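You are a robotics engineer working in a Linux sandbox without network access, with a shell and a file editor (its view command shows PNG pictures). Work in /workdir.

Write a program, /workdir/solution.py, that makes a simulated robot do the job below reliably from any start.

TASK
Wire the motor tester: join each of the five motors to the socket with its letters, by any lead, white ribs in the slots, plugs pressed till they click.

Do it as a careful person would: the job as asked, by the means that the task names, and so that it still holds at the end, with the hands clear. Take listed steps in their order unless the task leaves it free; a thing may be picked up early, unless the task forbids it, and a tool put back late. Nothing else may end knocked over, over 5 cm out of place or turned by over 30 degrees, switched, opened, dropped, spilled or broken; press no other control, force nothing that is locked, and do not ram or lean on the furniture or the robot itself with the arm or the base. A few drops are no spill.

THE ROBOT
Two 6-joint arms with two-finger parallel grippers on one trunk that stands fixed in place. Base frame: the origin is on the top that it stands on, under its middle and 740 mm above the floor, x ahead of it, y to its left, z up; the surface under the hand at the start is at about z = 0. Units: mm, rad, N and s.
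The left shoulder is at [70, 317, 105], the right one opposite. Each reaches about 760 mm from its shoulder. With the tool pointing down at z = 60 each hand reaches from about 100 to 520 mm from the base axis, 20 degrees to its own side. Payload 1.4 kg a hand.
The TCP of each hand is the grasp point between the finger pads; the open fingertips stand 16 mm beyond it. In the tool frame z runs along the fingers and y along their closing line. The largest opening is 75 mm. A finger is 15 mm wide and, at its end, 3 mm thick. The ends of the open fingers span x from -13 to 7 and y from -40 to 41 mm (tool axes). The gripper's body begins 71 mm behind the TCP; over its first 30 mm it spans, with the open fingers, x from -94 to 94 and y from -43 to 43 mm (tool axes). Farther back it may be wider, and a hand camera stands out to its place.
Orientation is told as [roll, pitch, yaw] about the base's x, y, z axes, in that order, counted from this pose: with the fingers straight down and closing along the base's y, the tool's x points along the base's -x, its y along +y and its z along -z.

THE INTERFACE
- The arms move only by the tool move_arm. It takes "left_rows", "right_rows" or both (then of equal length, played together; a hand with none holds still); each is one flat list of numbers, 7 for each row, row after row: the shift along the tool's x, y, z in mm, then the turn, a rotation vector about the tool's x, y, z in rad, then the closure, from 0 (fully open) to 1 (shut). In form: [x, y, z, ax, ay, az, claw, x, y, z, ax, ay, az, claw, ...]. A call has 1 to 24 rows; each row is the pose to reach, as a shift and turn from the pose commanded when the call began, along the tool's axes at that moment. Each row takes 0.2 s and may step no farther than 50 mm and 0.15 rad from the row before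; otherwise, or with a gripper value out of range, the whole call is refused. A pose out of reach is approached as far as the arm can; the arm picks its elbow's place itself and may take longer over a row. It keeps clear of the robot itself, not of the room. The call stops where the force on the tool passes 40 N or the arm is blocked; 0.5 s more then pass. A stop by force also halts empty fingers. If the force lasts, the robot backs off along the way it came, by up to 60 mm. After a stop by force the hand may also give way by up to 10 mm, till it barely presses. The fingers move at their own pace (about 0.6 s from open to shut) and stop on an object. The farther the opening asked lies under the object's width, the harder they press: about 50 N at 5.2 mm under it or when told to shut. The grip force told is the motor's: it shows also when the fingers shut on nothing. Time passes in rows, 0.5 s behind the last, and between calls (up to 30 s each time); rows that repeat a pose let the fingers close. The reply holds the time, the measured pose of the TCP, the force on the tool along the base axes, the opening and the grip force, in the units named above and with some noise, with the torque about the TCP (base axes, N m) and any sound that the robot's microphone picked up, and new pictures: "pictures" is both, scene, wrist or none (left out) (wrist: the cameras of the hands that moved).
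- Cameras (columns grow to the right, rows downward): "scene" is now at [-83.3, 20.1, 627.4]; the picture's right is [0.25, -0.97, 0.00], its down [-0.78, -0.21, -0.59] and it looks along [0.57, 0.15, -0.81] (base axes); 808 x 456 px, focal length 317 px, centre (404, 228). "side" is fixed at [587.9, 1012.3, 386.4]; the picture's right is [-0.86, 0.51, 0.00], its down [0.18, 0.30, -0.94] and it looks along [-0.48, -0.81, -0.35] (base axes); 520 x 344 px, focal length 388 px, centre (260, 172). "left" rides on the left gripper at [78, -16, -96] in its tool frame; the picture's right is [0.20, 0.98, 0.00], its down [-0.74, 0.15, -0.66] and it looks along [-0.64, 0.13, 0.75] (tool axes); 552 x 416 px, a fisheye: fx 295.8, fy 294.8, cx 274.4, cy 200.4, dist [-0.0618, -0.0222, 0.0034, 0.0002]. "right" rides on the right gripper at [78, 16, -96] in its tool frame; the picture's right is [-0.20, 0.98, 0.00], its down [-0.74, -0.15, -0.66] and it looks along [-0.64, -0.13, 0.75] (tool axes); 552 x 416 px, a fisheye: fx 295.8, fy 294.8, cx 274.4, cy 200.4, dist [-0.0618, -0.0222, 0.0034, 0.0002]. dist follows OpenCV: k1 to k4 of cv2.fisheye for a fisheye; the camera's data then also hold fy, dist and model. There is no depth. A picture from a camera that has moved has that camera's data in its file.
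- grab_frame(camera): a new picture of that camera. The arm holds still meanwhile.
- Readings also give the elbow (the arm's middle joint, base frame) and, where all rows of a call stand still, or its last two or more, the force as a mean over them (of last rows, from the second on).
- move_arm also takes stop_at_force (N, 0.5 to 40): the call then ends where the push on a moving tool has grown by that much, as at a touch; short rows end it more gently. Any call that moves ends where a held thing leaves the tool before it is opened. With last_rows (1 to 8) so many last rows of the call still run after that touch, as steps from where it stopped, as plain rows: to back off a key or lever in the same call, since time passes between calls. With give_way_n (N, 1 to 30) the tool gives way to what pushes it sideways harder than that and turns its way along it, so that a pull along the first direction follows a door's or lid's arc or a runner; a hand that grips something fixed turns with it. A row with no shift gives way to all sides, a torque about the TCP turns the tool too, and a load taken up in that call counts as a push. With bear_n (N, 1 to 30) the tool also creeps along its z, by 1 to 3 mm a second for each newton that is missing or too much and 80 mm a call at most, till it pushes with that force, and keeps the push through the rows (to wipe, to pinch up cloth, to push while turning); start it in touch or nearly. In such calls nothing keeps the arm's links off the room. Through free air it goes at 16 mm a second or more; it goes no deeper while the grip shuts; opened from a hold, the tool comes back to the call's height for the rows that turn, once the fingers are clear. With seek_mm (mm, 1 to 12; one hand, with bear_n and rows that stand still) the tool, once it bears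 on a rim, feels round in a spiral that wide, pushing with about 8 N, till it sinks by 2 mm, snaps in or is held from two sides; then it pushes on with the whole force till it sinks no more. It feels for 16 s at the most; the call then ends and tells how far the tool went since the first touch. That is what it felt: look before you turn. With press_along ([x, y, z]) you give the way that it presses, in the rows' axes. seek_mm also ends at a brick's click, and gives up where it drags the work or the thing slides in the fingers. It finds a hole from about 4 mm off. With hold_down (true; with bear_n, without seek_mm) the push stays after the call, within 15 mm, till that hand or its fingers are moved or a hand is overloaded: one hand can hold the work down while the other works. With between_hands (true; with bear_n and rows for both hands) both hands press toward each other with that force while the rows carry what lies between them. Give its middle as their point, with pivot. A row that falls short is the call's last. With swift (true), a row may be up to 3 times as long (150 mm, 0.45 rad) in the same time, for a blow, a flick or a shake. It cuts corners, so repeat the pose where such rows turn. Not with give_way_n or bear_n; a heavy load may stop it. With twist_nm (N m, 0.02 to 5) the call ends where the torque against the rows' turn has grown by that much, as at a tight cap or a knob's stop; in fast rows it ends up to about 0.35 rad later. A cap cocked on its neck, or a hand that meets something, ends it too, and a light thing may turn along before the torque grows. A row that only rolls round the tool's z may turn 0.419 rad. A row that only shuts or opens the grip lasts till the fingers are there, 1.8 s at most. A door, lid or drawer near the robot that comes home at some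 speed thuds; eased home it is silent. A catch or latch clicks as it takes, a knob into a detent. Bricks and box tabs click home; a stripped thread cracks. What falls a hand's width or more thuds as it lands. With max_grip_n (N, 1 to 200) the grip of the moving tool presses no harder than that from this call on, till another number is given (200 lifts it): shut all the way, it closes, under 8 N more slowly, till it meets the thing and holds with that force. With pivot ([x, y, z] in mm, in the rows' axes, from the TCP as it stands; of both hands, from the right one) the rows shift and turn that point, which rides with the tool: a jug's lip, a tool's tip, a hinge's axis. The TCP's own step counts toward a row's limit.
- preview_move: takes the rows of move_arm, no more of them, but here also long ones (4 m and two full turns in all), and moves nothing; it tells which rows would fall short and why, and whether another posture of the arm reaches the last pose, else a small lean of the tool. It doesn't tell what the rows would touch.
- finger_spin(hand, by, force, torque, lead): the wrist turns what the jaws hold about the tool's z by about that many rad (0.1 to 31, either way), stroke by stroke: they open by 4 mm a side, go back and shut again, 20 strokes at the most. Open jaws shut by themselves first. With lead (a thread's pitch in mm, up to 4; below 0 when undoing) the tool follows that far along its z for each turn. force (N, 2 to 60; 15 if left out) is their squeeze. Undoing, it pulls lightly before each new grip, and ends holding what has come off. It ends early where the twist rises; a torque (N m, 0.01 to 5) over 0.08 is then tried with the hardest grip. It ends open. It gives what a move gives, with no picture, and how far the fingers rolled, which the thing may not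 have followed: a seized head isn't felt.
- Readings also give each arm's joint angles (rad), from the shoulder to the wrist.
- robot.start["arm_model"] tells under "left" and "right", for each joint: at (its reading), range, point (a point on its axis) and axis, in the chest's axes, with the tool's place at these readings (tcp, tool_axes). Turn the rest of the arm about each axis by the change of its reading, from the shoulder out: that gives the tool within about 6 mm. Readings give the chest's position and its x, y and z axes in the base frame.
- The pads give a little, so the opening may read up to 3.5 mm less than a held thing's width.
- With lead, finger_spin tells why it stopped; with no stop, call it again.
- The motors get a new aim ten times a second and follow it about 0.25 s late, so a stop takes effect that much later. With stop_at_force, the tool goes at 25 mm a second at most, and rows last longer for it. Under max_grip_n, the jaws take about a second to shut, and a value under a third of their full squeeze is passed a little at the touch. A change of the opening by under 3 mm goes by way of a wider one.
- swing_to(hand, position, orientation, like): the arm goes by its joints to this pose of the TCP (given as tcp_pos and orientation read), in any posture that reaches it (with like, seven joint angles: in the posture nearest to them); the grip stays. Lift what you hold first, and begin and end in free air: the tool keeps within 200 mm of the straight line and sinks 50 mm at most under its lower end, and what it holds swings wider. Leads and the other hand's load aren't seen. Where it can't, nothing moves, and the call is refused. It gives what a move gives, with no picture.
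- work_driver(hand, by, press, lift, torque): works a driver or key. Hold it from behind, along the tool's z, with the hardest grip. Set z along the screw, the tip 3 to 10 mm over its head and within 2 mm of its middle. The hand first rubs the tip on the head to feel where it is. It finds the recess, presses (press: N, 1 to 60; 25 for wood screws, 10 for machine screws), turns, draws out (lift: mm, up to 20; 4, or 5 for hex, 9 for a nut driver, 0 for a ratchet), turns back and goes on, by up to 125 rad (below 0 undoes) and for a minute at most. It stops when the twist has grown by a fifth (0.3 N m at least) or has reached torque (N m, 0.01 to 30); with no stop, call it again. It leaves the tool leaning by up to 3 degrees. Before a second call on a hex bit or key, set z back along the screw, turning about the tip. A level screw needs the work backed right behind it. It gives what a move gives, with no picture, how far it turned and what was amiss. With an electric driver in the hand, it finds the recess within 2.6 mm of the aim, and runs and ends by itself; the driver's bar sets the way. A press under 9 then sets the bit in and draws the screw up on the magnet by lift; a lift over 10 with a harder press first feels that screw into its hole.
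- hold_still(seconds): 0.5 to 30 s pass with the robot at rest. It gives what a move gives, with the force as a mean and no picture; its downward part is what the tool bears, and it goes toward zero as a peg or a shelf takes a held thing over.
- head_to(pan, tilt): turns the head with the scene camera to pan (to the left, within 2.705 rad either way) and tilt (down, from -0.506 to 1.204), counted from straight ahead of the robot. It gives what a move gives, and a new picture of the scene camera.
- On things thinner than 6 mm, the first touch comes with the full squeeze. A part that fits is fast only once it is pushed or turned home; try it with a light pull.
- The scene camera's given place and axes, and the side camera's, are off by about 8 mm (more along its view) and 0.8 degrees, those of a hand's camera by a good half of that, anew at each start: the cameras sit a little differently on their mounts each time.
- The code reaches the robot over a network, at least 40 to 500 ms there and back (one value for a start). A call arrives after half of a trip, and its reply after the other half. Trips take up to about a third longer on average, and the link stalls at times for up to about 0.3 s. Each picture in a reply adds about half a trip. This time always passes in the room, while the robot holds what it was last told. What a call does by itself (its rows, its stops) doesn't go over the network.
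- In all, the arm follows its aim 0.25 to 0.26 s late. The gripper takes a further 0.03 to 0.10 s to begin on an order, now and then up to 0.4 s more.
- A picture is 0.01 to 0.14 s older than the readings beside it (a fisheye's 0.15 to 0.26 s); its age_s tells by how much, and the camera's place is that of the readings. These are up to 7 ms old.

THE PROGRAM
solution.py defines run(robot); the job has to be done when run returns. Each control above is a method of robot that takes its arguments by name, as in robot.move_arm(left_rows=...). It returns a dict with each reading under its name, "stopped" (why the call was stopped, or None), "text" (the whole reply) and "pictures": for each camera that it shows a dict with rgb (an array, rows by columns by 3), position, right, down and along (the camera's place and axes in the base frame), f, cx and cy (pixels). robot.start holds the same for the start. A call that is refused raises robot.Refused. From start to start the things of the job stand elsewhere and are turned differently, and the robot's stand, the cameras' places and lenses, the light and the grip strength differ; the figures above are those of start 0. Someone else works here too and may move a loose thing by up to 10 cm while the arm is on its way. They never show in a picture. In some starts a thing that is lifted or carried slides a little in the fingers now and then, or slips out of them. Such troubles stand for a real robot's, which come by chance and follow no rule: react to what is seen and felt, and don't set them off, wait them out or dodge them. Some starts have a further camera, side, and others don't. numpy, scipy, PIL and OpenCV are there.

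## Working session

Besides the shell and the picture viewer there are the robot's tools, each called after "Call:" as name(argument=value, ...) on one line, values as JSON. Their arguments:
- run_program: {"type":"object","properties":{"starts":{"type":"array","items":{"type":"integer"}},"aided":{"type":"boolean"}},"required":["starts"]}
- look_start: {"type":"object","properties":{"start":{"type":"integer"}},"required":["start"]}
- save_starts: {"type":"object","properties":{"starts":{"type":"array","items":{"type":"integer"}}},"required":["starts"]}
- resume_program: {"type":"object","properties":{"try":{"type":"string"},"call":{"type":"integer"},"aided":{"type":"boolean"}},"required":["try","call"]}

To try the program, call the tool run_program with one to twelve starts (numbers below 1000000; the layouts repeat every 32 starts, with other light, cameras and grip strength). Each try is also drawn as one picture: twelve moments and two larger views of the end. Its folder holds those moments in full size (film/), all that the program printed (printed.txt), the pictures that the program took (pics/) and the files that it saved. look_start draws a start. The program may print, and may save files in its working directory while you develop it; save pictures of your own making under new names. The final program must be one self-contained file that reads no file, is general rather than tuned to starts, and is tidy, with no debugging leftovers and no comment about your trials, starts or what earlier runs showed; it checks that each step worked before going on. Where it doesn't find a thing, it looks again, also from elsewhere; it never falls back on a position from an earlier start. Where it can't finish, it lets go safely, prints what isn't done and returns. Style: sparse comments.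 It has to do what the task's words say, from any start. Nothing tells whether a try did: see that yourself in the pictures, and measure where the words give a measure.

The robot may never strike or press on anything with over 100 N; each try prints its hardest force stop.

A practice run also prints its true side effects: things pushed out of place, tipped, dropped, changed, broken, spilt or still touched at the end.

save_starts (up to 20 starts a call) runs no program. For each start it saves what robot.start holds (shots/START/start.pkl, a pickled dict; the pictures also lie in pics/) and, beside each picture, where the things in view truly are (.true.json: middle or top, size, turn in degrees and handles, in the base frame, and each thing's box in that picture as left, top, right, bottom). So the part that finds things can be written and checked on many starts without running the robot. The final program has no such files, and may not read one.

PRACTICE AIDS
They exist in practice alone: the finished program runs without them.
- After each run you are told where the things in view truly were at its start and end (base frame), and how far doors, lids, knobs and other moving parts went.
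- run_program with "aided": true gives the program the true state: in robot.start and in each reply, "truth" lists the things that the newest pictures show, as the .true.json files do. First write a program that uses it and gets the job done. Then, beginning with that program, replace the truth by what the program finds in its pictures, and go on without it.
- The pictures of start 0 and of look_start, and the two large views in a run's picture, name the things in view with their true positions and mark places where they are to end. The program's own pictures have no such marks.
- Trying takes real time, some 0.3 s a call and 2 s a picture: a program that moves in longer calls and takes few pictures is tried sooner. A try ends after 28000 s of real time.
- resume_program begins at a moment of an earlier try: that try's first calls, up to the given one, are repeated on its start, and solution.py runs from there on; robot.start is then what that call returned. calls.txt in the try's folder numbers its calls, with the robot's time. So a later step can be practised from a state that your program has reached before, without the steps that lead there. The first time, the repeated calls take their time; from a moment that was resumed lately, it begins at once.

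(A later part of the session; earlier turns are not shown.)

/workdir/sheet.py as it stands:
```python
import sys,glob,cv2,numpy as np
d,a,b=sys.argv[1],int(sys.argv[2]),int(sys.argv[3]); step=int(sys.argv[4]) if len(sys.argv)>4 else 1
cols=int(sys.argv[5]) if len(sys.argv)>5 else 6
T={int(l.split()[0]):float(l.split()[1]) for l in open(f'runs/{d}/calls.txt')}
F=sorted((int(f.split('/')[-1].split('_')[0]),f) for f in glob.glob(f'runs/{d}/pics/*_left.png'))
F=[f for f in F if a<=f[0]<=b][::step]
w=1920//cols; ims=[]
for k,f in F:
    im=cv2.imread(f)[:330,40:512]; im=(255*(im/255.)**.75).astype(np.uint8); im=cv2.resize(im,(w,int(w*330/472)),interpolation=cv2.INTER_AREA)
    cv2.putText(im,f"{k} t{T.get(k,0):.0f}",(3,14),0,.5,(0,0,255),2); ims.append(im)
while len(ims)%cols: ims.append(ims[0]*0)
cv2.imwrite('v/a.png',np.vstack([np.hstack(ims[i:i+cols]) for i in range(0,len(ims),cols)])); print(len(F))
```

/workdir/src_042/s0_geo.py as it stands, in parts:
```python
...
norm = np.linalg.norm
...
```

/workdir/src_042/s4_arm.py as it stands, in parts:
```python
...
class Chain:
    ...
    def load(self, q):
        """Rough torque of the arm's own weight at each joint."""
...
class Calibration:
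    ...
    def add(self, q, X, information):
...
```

View /workdir/v/a1.png

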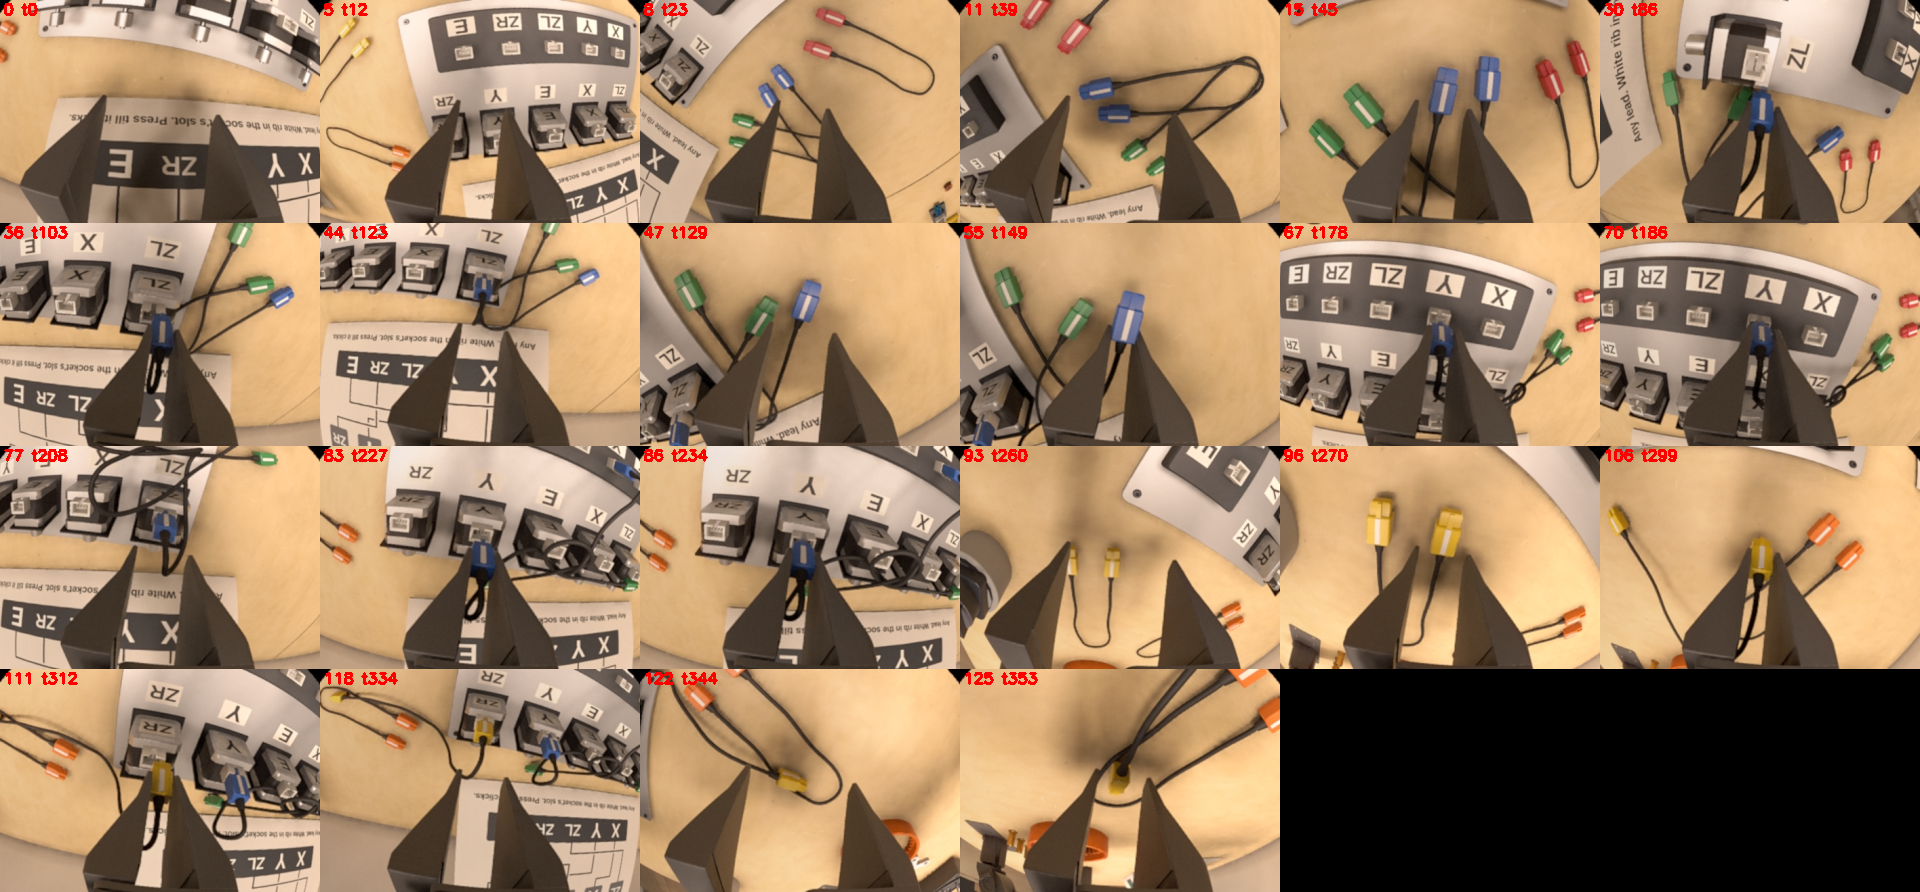

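View /workdir/v/a2.png

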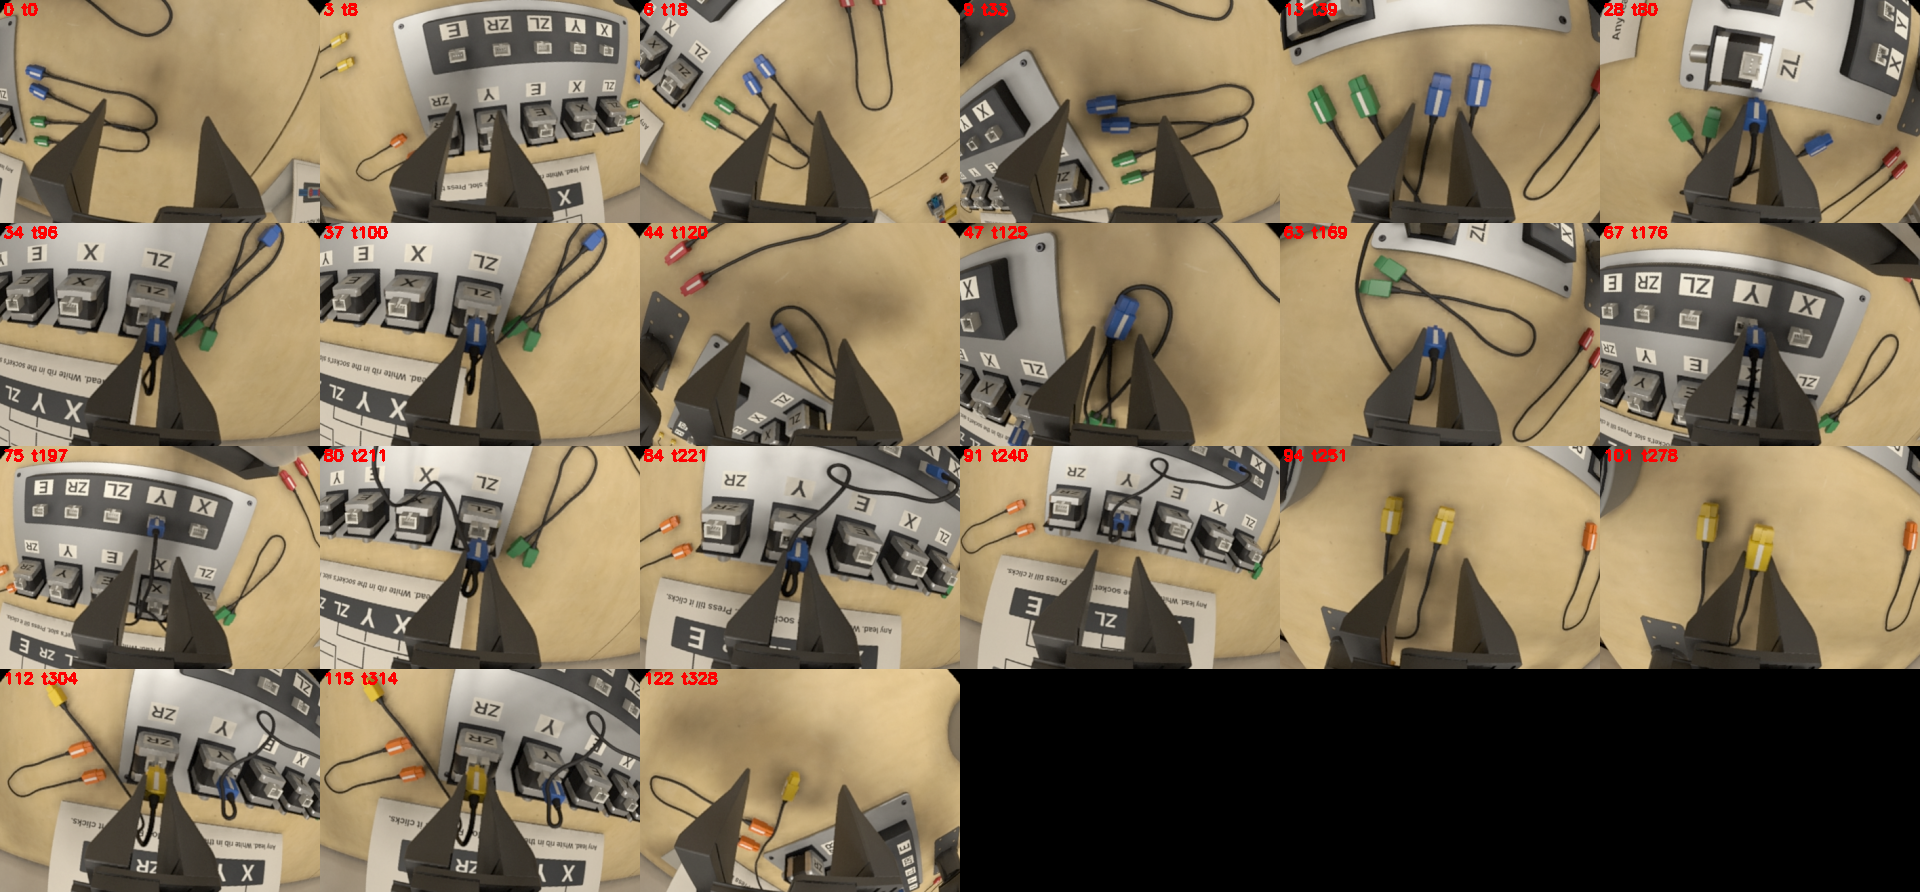

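```bash
cd /workdir && python3 sheet.py 042_start103 345 700 4 7; cp v/a.png v/a1.png; python3 sheet.py 042_start103 700 1000 3 7; cp v/a.png v/a2.png;  python3 sheet.py 042_start103 1000 1205 2 7; cp v/a.png v/a3.png
```

```text
39
46
48
```

View /workdir/v/a1.png

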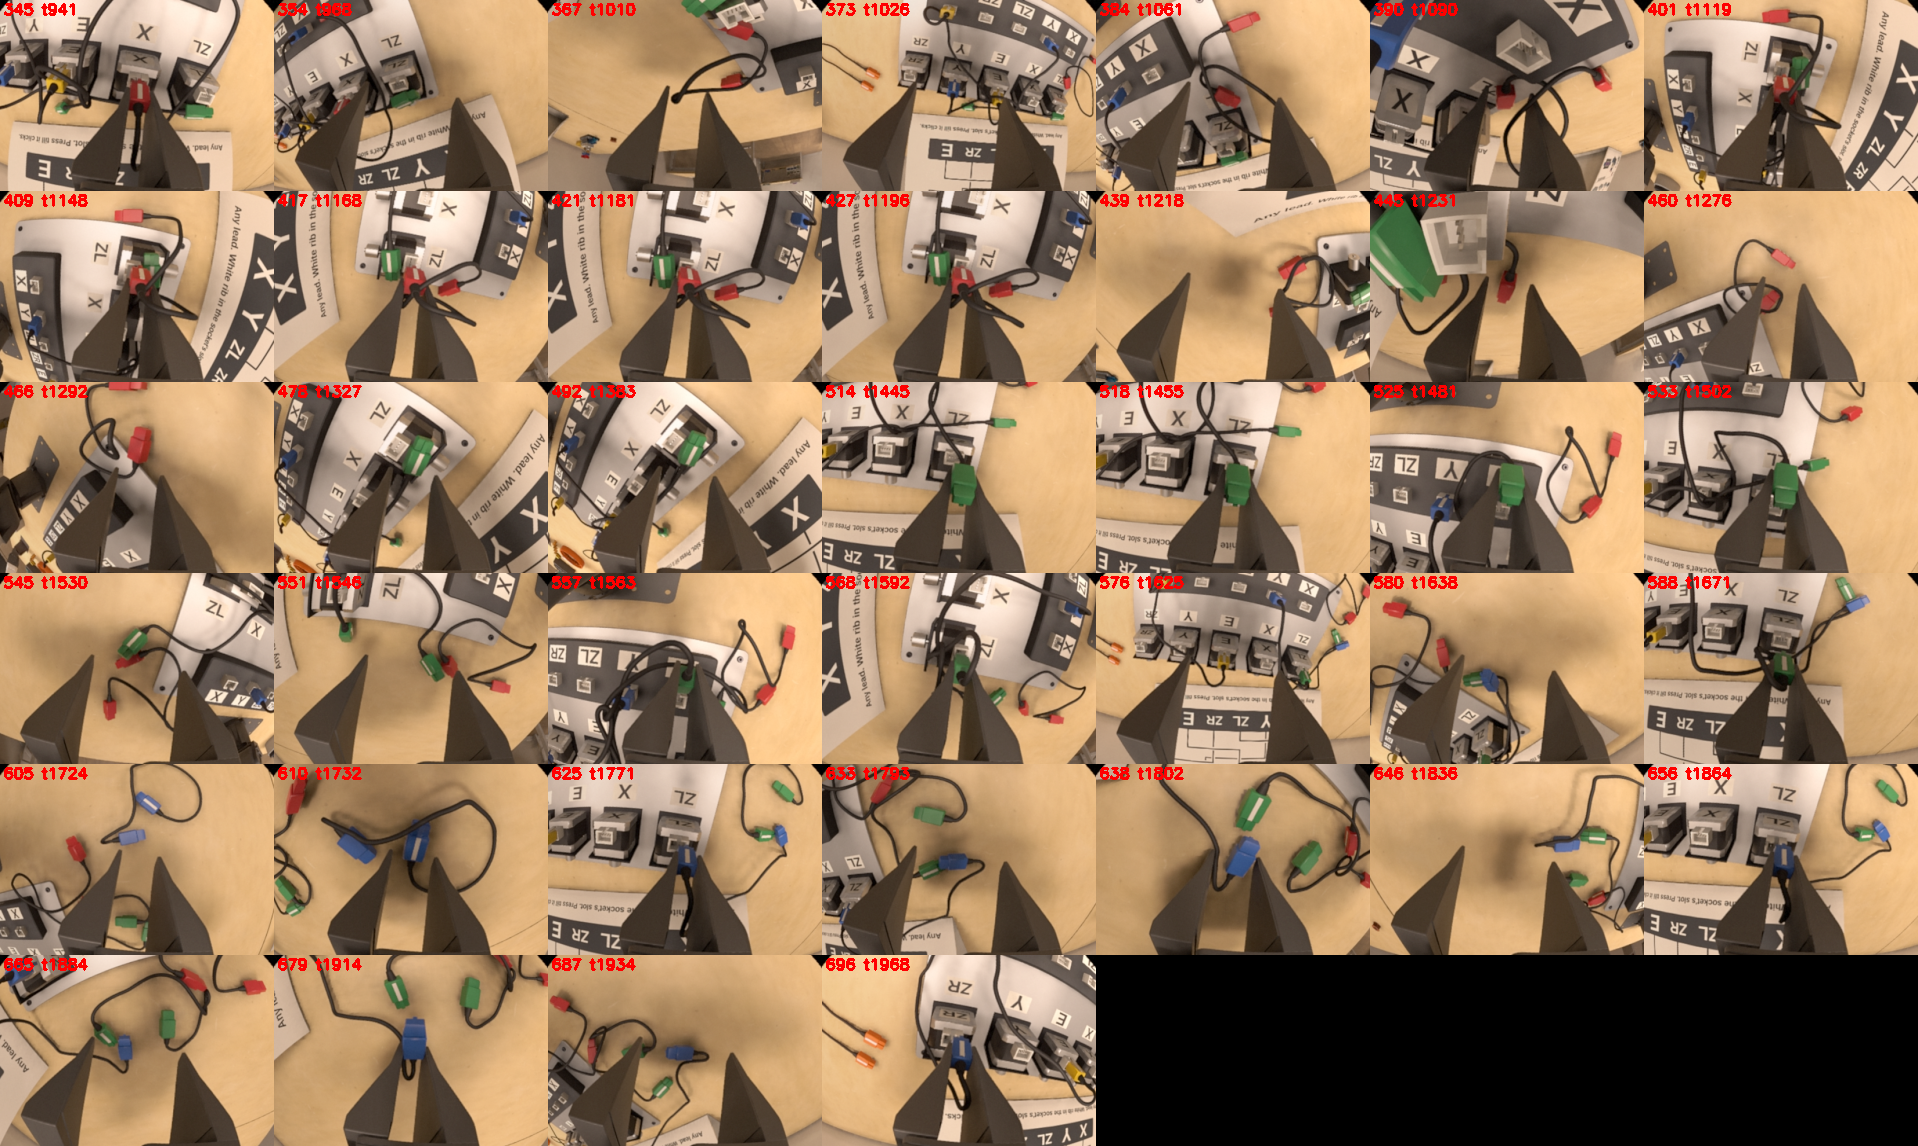

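View /workdir/v/a2.png

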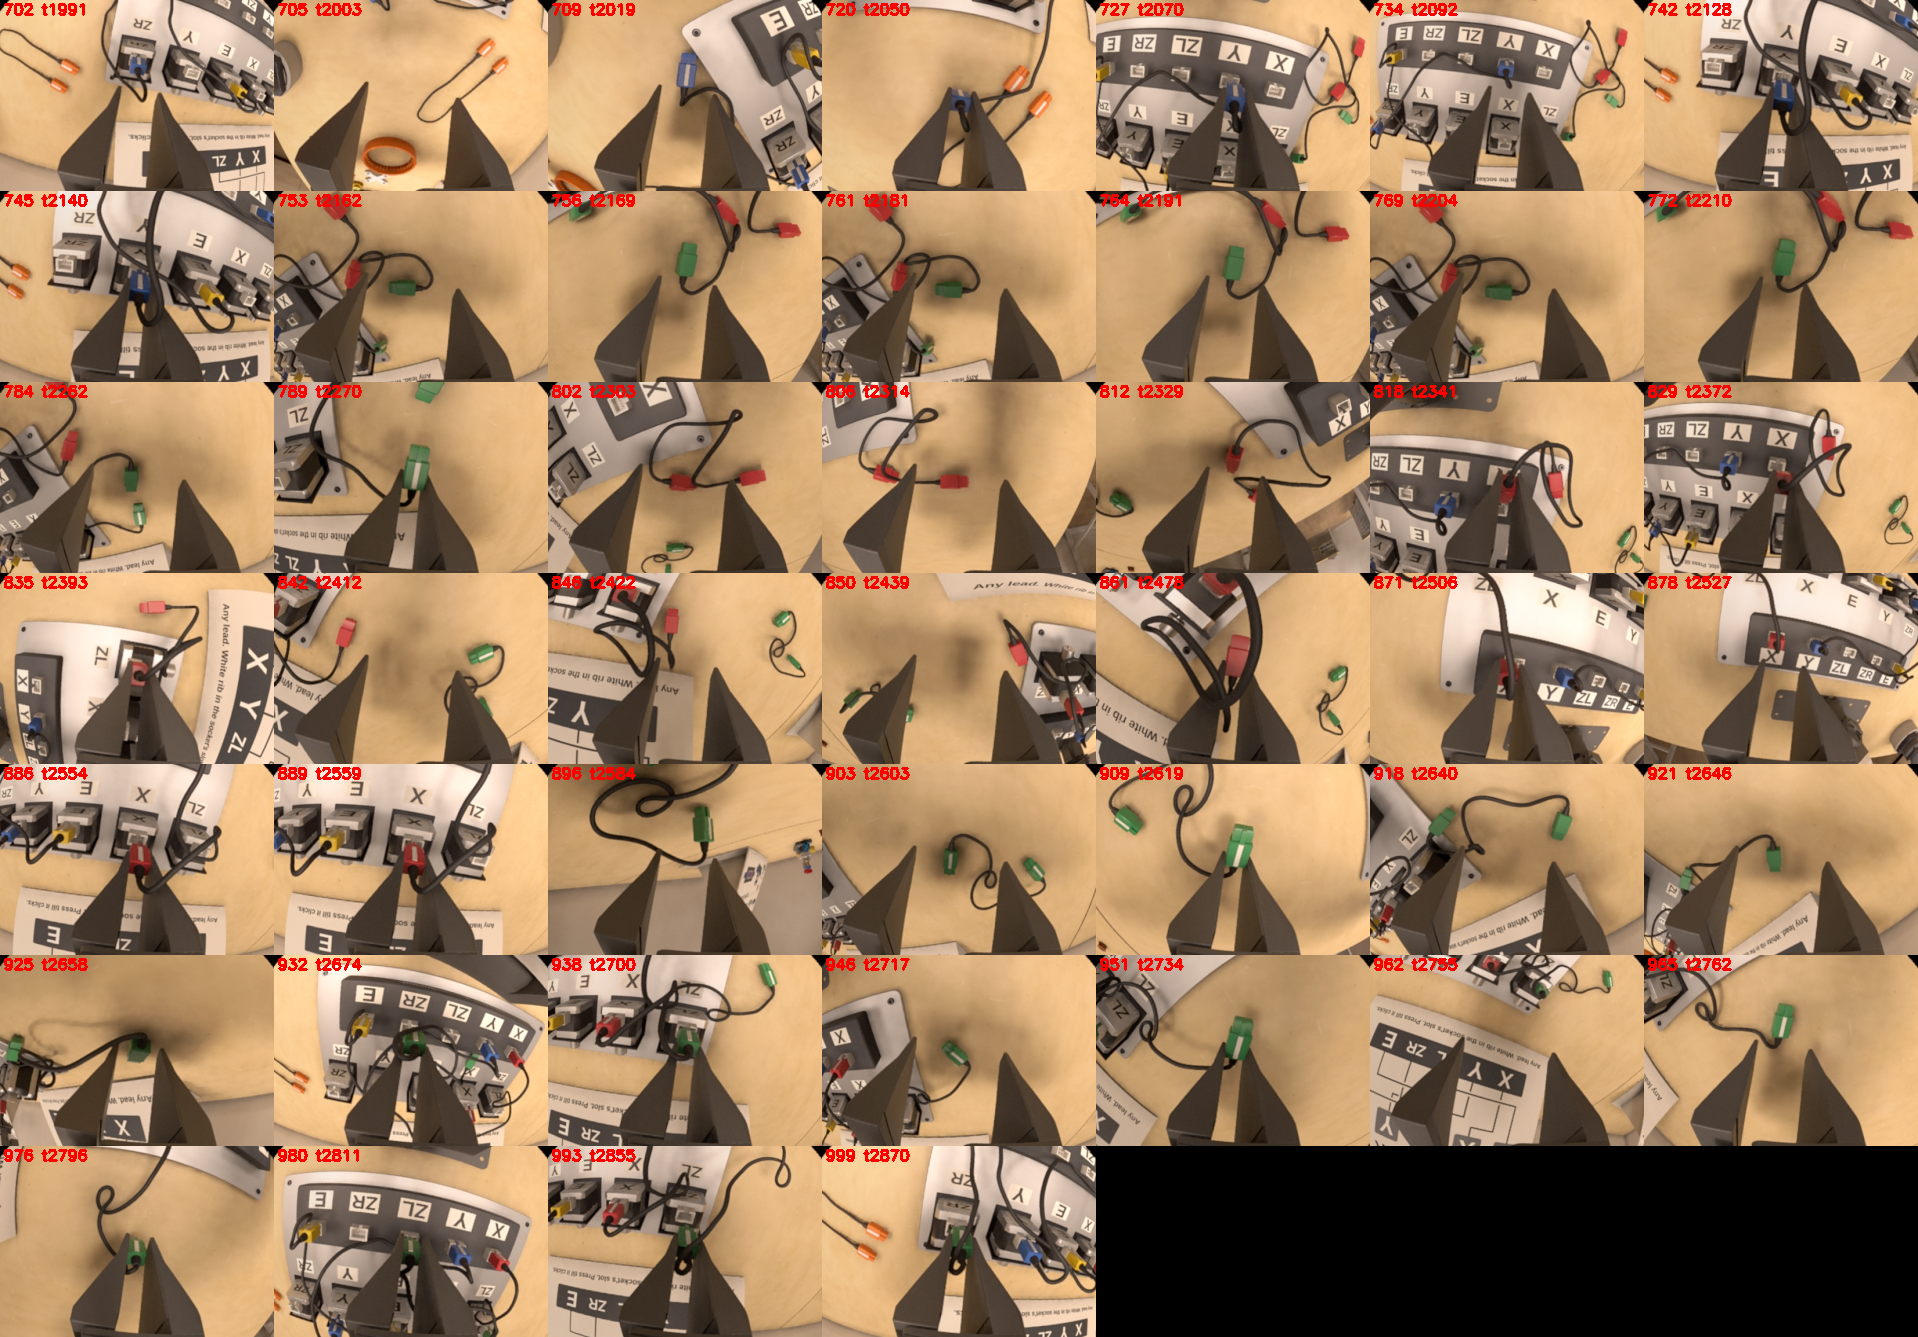

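View /workdir/v/a3.png

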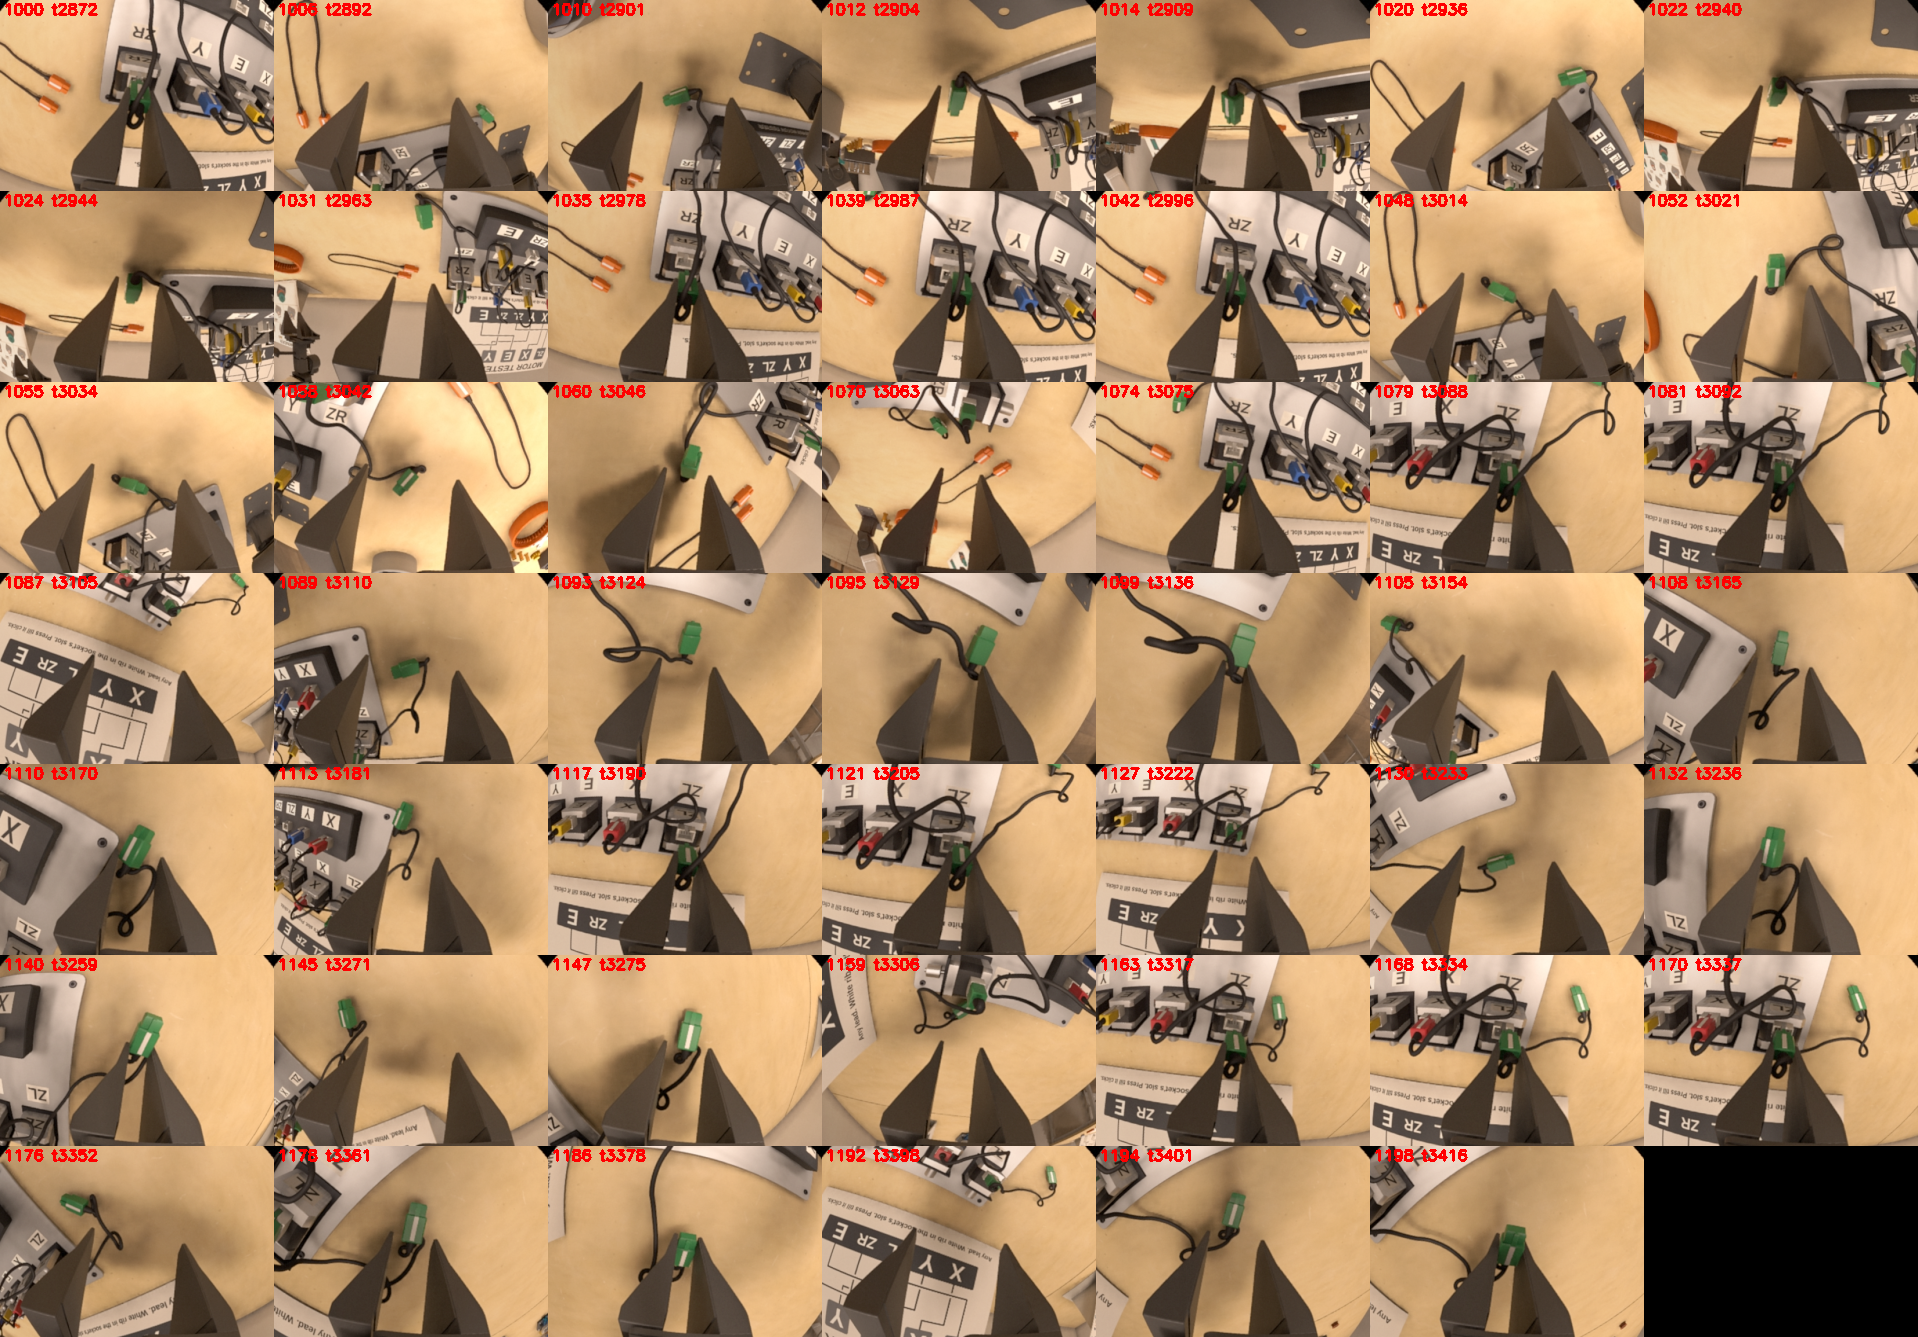

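```bash
cd /workdir && ls shots | tr '\n' ' ' && python3 - <<'E'
import json,glob,re,os
for d in sorted(glob.glob('shots/*'),key=lambda d:int(d.split('/')[1])):
    seen={}
    for f in glob.glob(d+'/**/*.true.json',recursive=True):
        T=json.load(open(f))
        for t in (T if isinstance(T,list) else T.get('things',[])):
            if 'plugged' in t['name']: seen[t['name']]=t.get('middle')
    hi={k:v for k,v in seen.items() if v and v[2]>3.4}
    if hi: print(d,hi)
E
for r in runs/03[4-9]_* runs/04[0-2]_*; do s=${r##*start}; echo "$r L$((s%32)) $(tail -1 $r/calls.txt | cut -d' ' -f2)"; done | sort -k2,2V | awk '{printf "%s %s %s; ", $2, substr($1,6), $3} END{print ""}'
```

```text
0 1 10 11 12 13 14 15 16 17 18 19 2 20 21 22 23 24 25 26 27 28 29 3 30 31 4 5 6 7 8 9 L0 035_start0 369.3; L0 037_start0 1314.3; L0 038_start0 447.3; L0 039_start32 1083.5; L1 037_start1 1324.1; L1 038_start1 543.6; L1 040_start65 939.2; L1 042_start129 976.6; L2 035_start2 392.7; L2 036_start2 920.4; L2 038_start2 429.2; L2 040_start66 1148.2; L3 034_start3 23.6; L3 035_start3 349.4; L3 039_start35 861.8; L4 037_start4 1116.1; L4 038_start4 560.0; L4 040_start68 916.1; L4 042_start100 845.2; L5 034_start5 33.2; L5 035_start5 394.4; L5 040_start69 998.7; L6 035_start6 368.0; L6 036_start6 1379.2; L6 038_start6 480.0; L6 041_start70 996.1; L7 035_start7 62.7; L7 036_start7 1.2; L7 037_start7 1299.8; L7 038_start7 446.1; L7 039_start39 1052.8; L7 042_start103 3433.7; L8 037_start8 1343.2; L8 039_start40 1527.3; L9 037_start9 1333.1; L9 038_start9 434.5; L9 040_start73 931.0; L9 042_start105 1163.3; L10 035_start10 340.7; L10 036_start10 1501.3; L10 038_start10 497.5; L10 040_start74 977.5; L11 037_start11 1038.9; L11 040_start75 1165.8; L12 037_start12 1072.8; L12 040_start76 894.4; L12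 042_start108 898.3; L13 037_start13 1308.9; L13 038_start13 430.7; L13 039_start45 66.6; L13 040_start45 997.5; L14 034_start14 32.0; L14 035_start14 366.0; L14 036_start14 1536.3; L14 038_start14 461.6; L14 039_start46 1244.7; L14 042_start110 1702.3; L15 035_start15 353.6; L15 037_start15 1111.5; L15 038_start15 481.4; L15 041_start79 1427.8; L16 039_start48 1517.0; L17 041_start81 906.7; L17 042_start113 877.9; L18 039_start50 879.5; L19 041_start83 1010.0; L19 042_start115 869.5; L20 039_start52 968.4; L21 041_start85 957.8; L22 035_start22 433.6; L22 037_start22 1214.6; L22 041_start86 1098.9; L22 042_start118 930.5; L23 041_start87 1106.5; L24 041_start88 1119.8; L25 041_start89 1120.0; L25 042_start121 963.0; L26 039_start58 1504.2; L26 040_start90 1106.1; L27 041_start91 954.1; L27 042_start123 1003.4; L28 035_start28 426.4; L28 039_start60 1531.8; L28 040_start92 1506.3; L29 041_start93 982.6; L30 035_start30 357.7; L30 036_start30 1.2; L30 037_start30 1360.1; L30 038_start30 489.1; L30 041_start94 883.1; L30 042_start126 1332.9; L31 039_start63 1230.2; L31 040_start63 904.7; 
```

```bash
cd /workdir && f=$(ls shots/7/pics/*.true.json shots/7/*.true.json 2>/dev/null| head -1); echo $f; head -c 900 $f; echo; python3 - <<'E'
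import json,glob,numpy as np
def seg(a,b,c,d):
    t=np.linspace(0,1,40)[:,None]
    return np.linalg.norm((a+t*(b-a))[:,None]-(c+t*(d-c)),axis=-1).min()
for s in range(32):
    P={};M={}
    for f in glob.glob(f'shots/{s}/**/*.true.json',recursive=True):
        T=json.load(open(f))
        T=T if isinstance(T,list) else next(v for v in T.values() if isinstance(v,list))
        for t in T:
            n=t['name']
            if 'lead plug' in n: P.setdefault(n.split()[0],set()).add(tuple(t['middle']))
            elif 'plugged' in n: M[n.split('-')[0]]=np.array(t['middle'])
    S={}
    for c in M:
        if len(P.get(c,()))==2:
            a=np.mean(list(P[c]),0)[:2]; S[c]=(a,a+(M[c][:2]-a)*1.5)
    out=[(round(seg(*S[a],*S[b])),a,b) for a in S for b in S if a<b]
    print(s,len(S),sorted(out)[:2],{c:M[c][2] for c in M if M[c][2]>3.3})
E
```

```text
shots/7/pics/000_left.true.json
{"time_s": 0.0, "things": [{"name": "red-plugged lead", "centre": [91.0, 650.0, 3.0], "corners": [[114.0, 568.0, 6.0], [152.0, 590.0, 6.0], [73.0, 714.0, 2.0], [42.0, 697.0, 2.0]], "top_z": 6.0}, {"name": "red lead plug", "centre": [125.0, 548.0, 6.0], "size": [16.0, 12.0, 32.0], "yaw": 30.0, "tilt": 90, "foot_top_z": [0.0, 12.0]}, {"name": "red lead plug", "centre": [163.0, 570.0, 6.0], "size": [16.0, 12.0, 32.0], "yaw": 30.0, "tilt": 90, "foot_top_z": [0.0, 12.0]}, {"name": "blue-plugged lead", "centre": [250.0, 677.0, 5.0], "corners": [[257.0, 598.0, 8.0], [268.0, 744.0, 4.0], [242.0, 747.0, 7.0], [222.0, 592.0, 6.0]], "top_z": 8.0, "box": [550, 87, 567, 131]}, {"name": "blue lead plug", "centre": [219.0, 570.0, 6.0], "size": [16.0, 12.0, 32.0], "yaw": -6.0, "tilt": 90, "foot_top_z": [0.0, 12.0], "box": [530, 33, 549, 65]}, {"name": "blue lead plug", "centre": [251.0, 576.0, 7.0], "siTraceback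 (most recent call last):
  File "<stdin>", line 13, in <module>
KeyError: 'middle'
```

```bash
cd /workdir && python3 - <<'E'
import json,glob,numpy as np
def seg(a,b,c,d):
    t=np.linspace(0,1,40)[:,None]
    return np.linalg.norm((a+t*(b-a))[:,None]-(c+t*(d-c)),axis=-1).min()
for s in range(32):
    P={};M={}
    for f in glob.glob(f'shots/{s}/**/*.true.json',recursive=True):
        for t in json.load(open(f))['things']:
            n=t['name']
            if 'lead plug' in n: P.setdefault(n.split()[0],set()).add(tuple(t['centre']))
            elif 'plugged' in n: M[n.split('-')[0]]=t
    S={}
    for c in M:
        if len(P.get(c,()))>=1:
            C=np.array(M[c]['corners'])[:,:2]; S[c]=((C[0]+C[3])/2 if np.linalg.norm(C[0]-C[3])<60 else (C[0]+C[1])/2, (C[1]+C[2])/2 if np.linalg.norm(C[0]-C[3])<60 else (C[2]+C[3])/2)
    out=[(round(seg(*S[a],*S[b])),a,b) for a in S for b in S if a<b]
    print(s,len(S),sorted(out)[:1],{c:(M[c]['centre'][2],M[c]['top_z']) for c in M if M[c]['centre'][2]>3.3})
E
```

```text
0 5 [(96, 'blue', 'green')] {}
1 5 [(47, 'blue', 'red')] {}
2 5 [(50, 'blue', 'red')] {}
3 5 [(14, 'blue', 'red')] {'blue': (12.0, 23.0)}
4 5 [(99, 'blue', 'red')] {}
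5 5 [(110, 'blue', 'red')] {}
6 5 [(70, 'orange', 'yellow')] {}
7 5 [(2, 'blue', 'green')] {'blue': (5.0, 8.0), 'green': (4.0, 6.0)}
8 5 [(20, 'blue', 'green')] {'blue': (4.0, 6.0), 'green': (4.0, 7.0)}
9 5 [(70, 'blue', 'red')] {}
10 5 [(102, 'orange', 'yellow')] {}
11 5 [(75, 'blue', 'red')] {}
12 5 [(76, 'orange', 'yellow')] {}
13 5 [(50, 'blue', 'green')] {}
14 5 [(40, 'blue', 'green')] {'blue': (4.0, 9.0), 'green': (4.0, 7.0)}
15 5 [(69, 'blue', 'green')] {}
16 5 [(0, 'blue', 'green')] {'blue': (4.0, 6.0), 'green': (5.0, 8.0)}
17 5 [(83, 'blue', 'red')] {}
18 5 [(7, 'blue', 'red')] {'blue': (5.0, 7.0)}
19 5 [(62, 'blue', 'red')] {}
20 5 [(30, 'blue', 'green')] {'blue': (4.0, 8.0)}
21 5 [(94, 'blue', 'red')] {}
22 5 [(132, 'orange', 'yellow')] {}
23 5 [(133, 'orange', 'yellow')] {}
24 5 [(143, 'blue', 'green')] {}
25 5 [(53, 'blue', 'green')] {}
26 5 [(29, 'blue', 'red')] {'red': (4.0, 7.0), 'yellow': (4.0, 8.0)}
27 5 [(70, 'blue', 'green')] {}
28 5 [(31, 'blue', 'green')] {'blue': (4.0, 7.0), 'green': (4.0, 8.0)}
29 5 [(86, 'blue', 'red')] {}
30 5 [(56, 'blue', 'red')] {}
31 5 [(18, 'blue', 'red')] {'blue': (4.0, 8.0)}
```

```bash
cd /workdir && cat > sheet2.py <<'E'
import sys,glob,cv2,numpy as np
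# rows: run dirs; columns: pictures at given times
times=[float(t) for t in sys.argv[1].split(',')]; rows=[]
for d in sys.argv[2:]:
    T={int(l.split()[0]):float(l.split()[1]) for l in open(f'runs/{d}/calls.txt')}
    F=sorted((int(f.split('/')[-1].split('_')[0]),f) for f in glob.glob(f'runs/{d}/pics/*_left.png'))
    w=1920//len(times); ims=[]
    for t in times:
        k,f=min(F,key=lambda f:abs(T.get(f[0],0)-t))
        im=cv2.imread(f)[:330,40:512]; im=(255*(im/255.)**.75).astype(np.uint8); im=cv2.resize(im,(w,int(w*330/472)),interpolation=cv2.INTER_AREA)
        cv2.putText(im,f"{d[:3]}/{d[9:]} {k} t{T.get(k,0):.0f}",(3,14),0,.5,(0,0,255),2); ims.append(im)
    rows.append(np.hstack(ims))
cv2.imwrite('v/a.png',np.vstack(rows))
E
python3 sheet2.py 33,85,105,125,180,240,420 039_start35 039_start39 039_start40 039_start46 039_start48 039_start50 039_start60 040_start92
```

```text
(no output)
```

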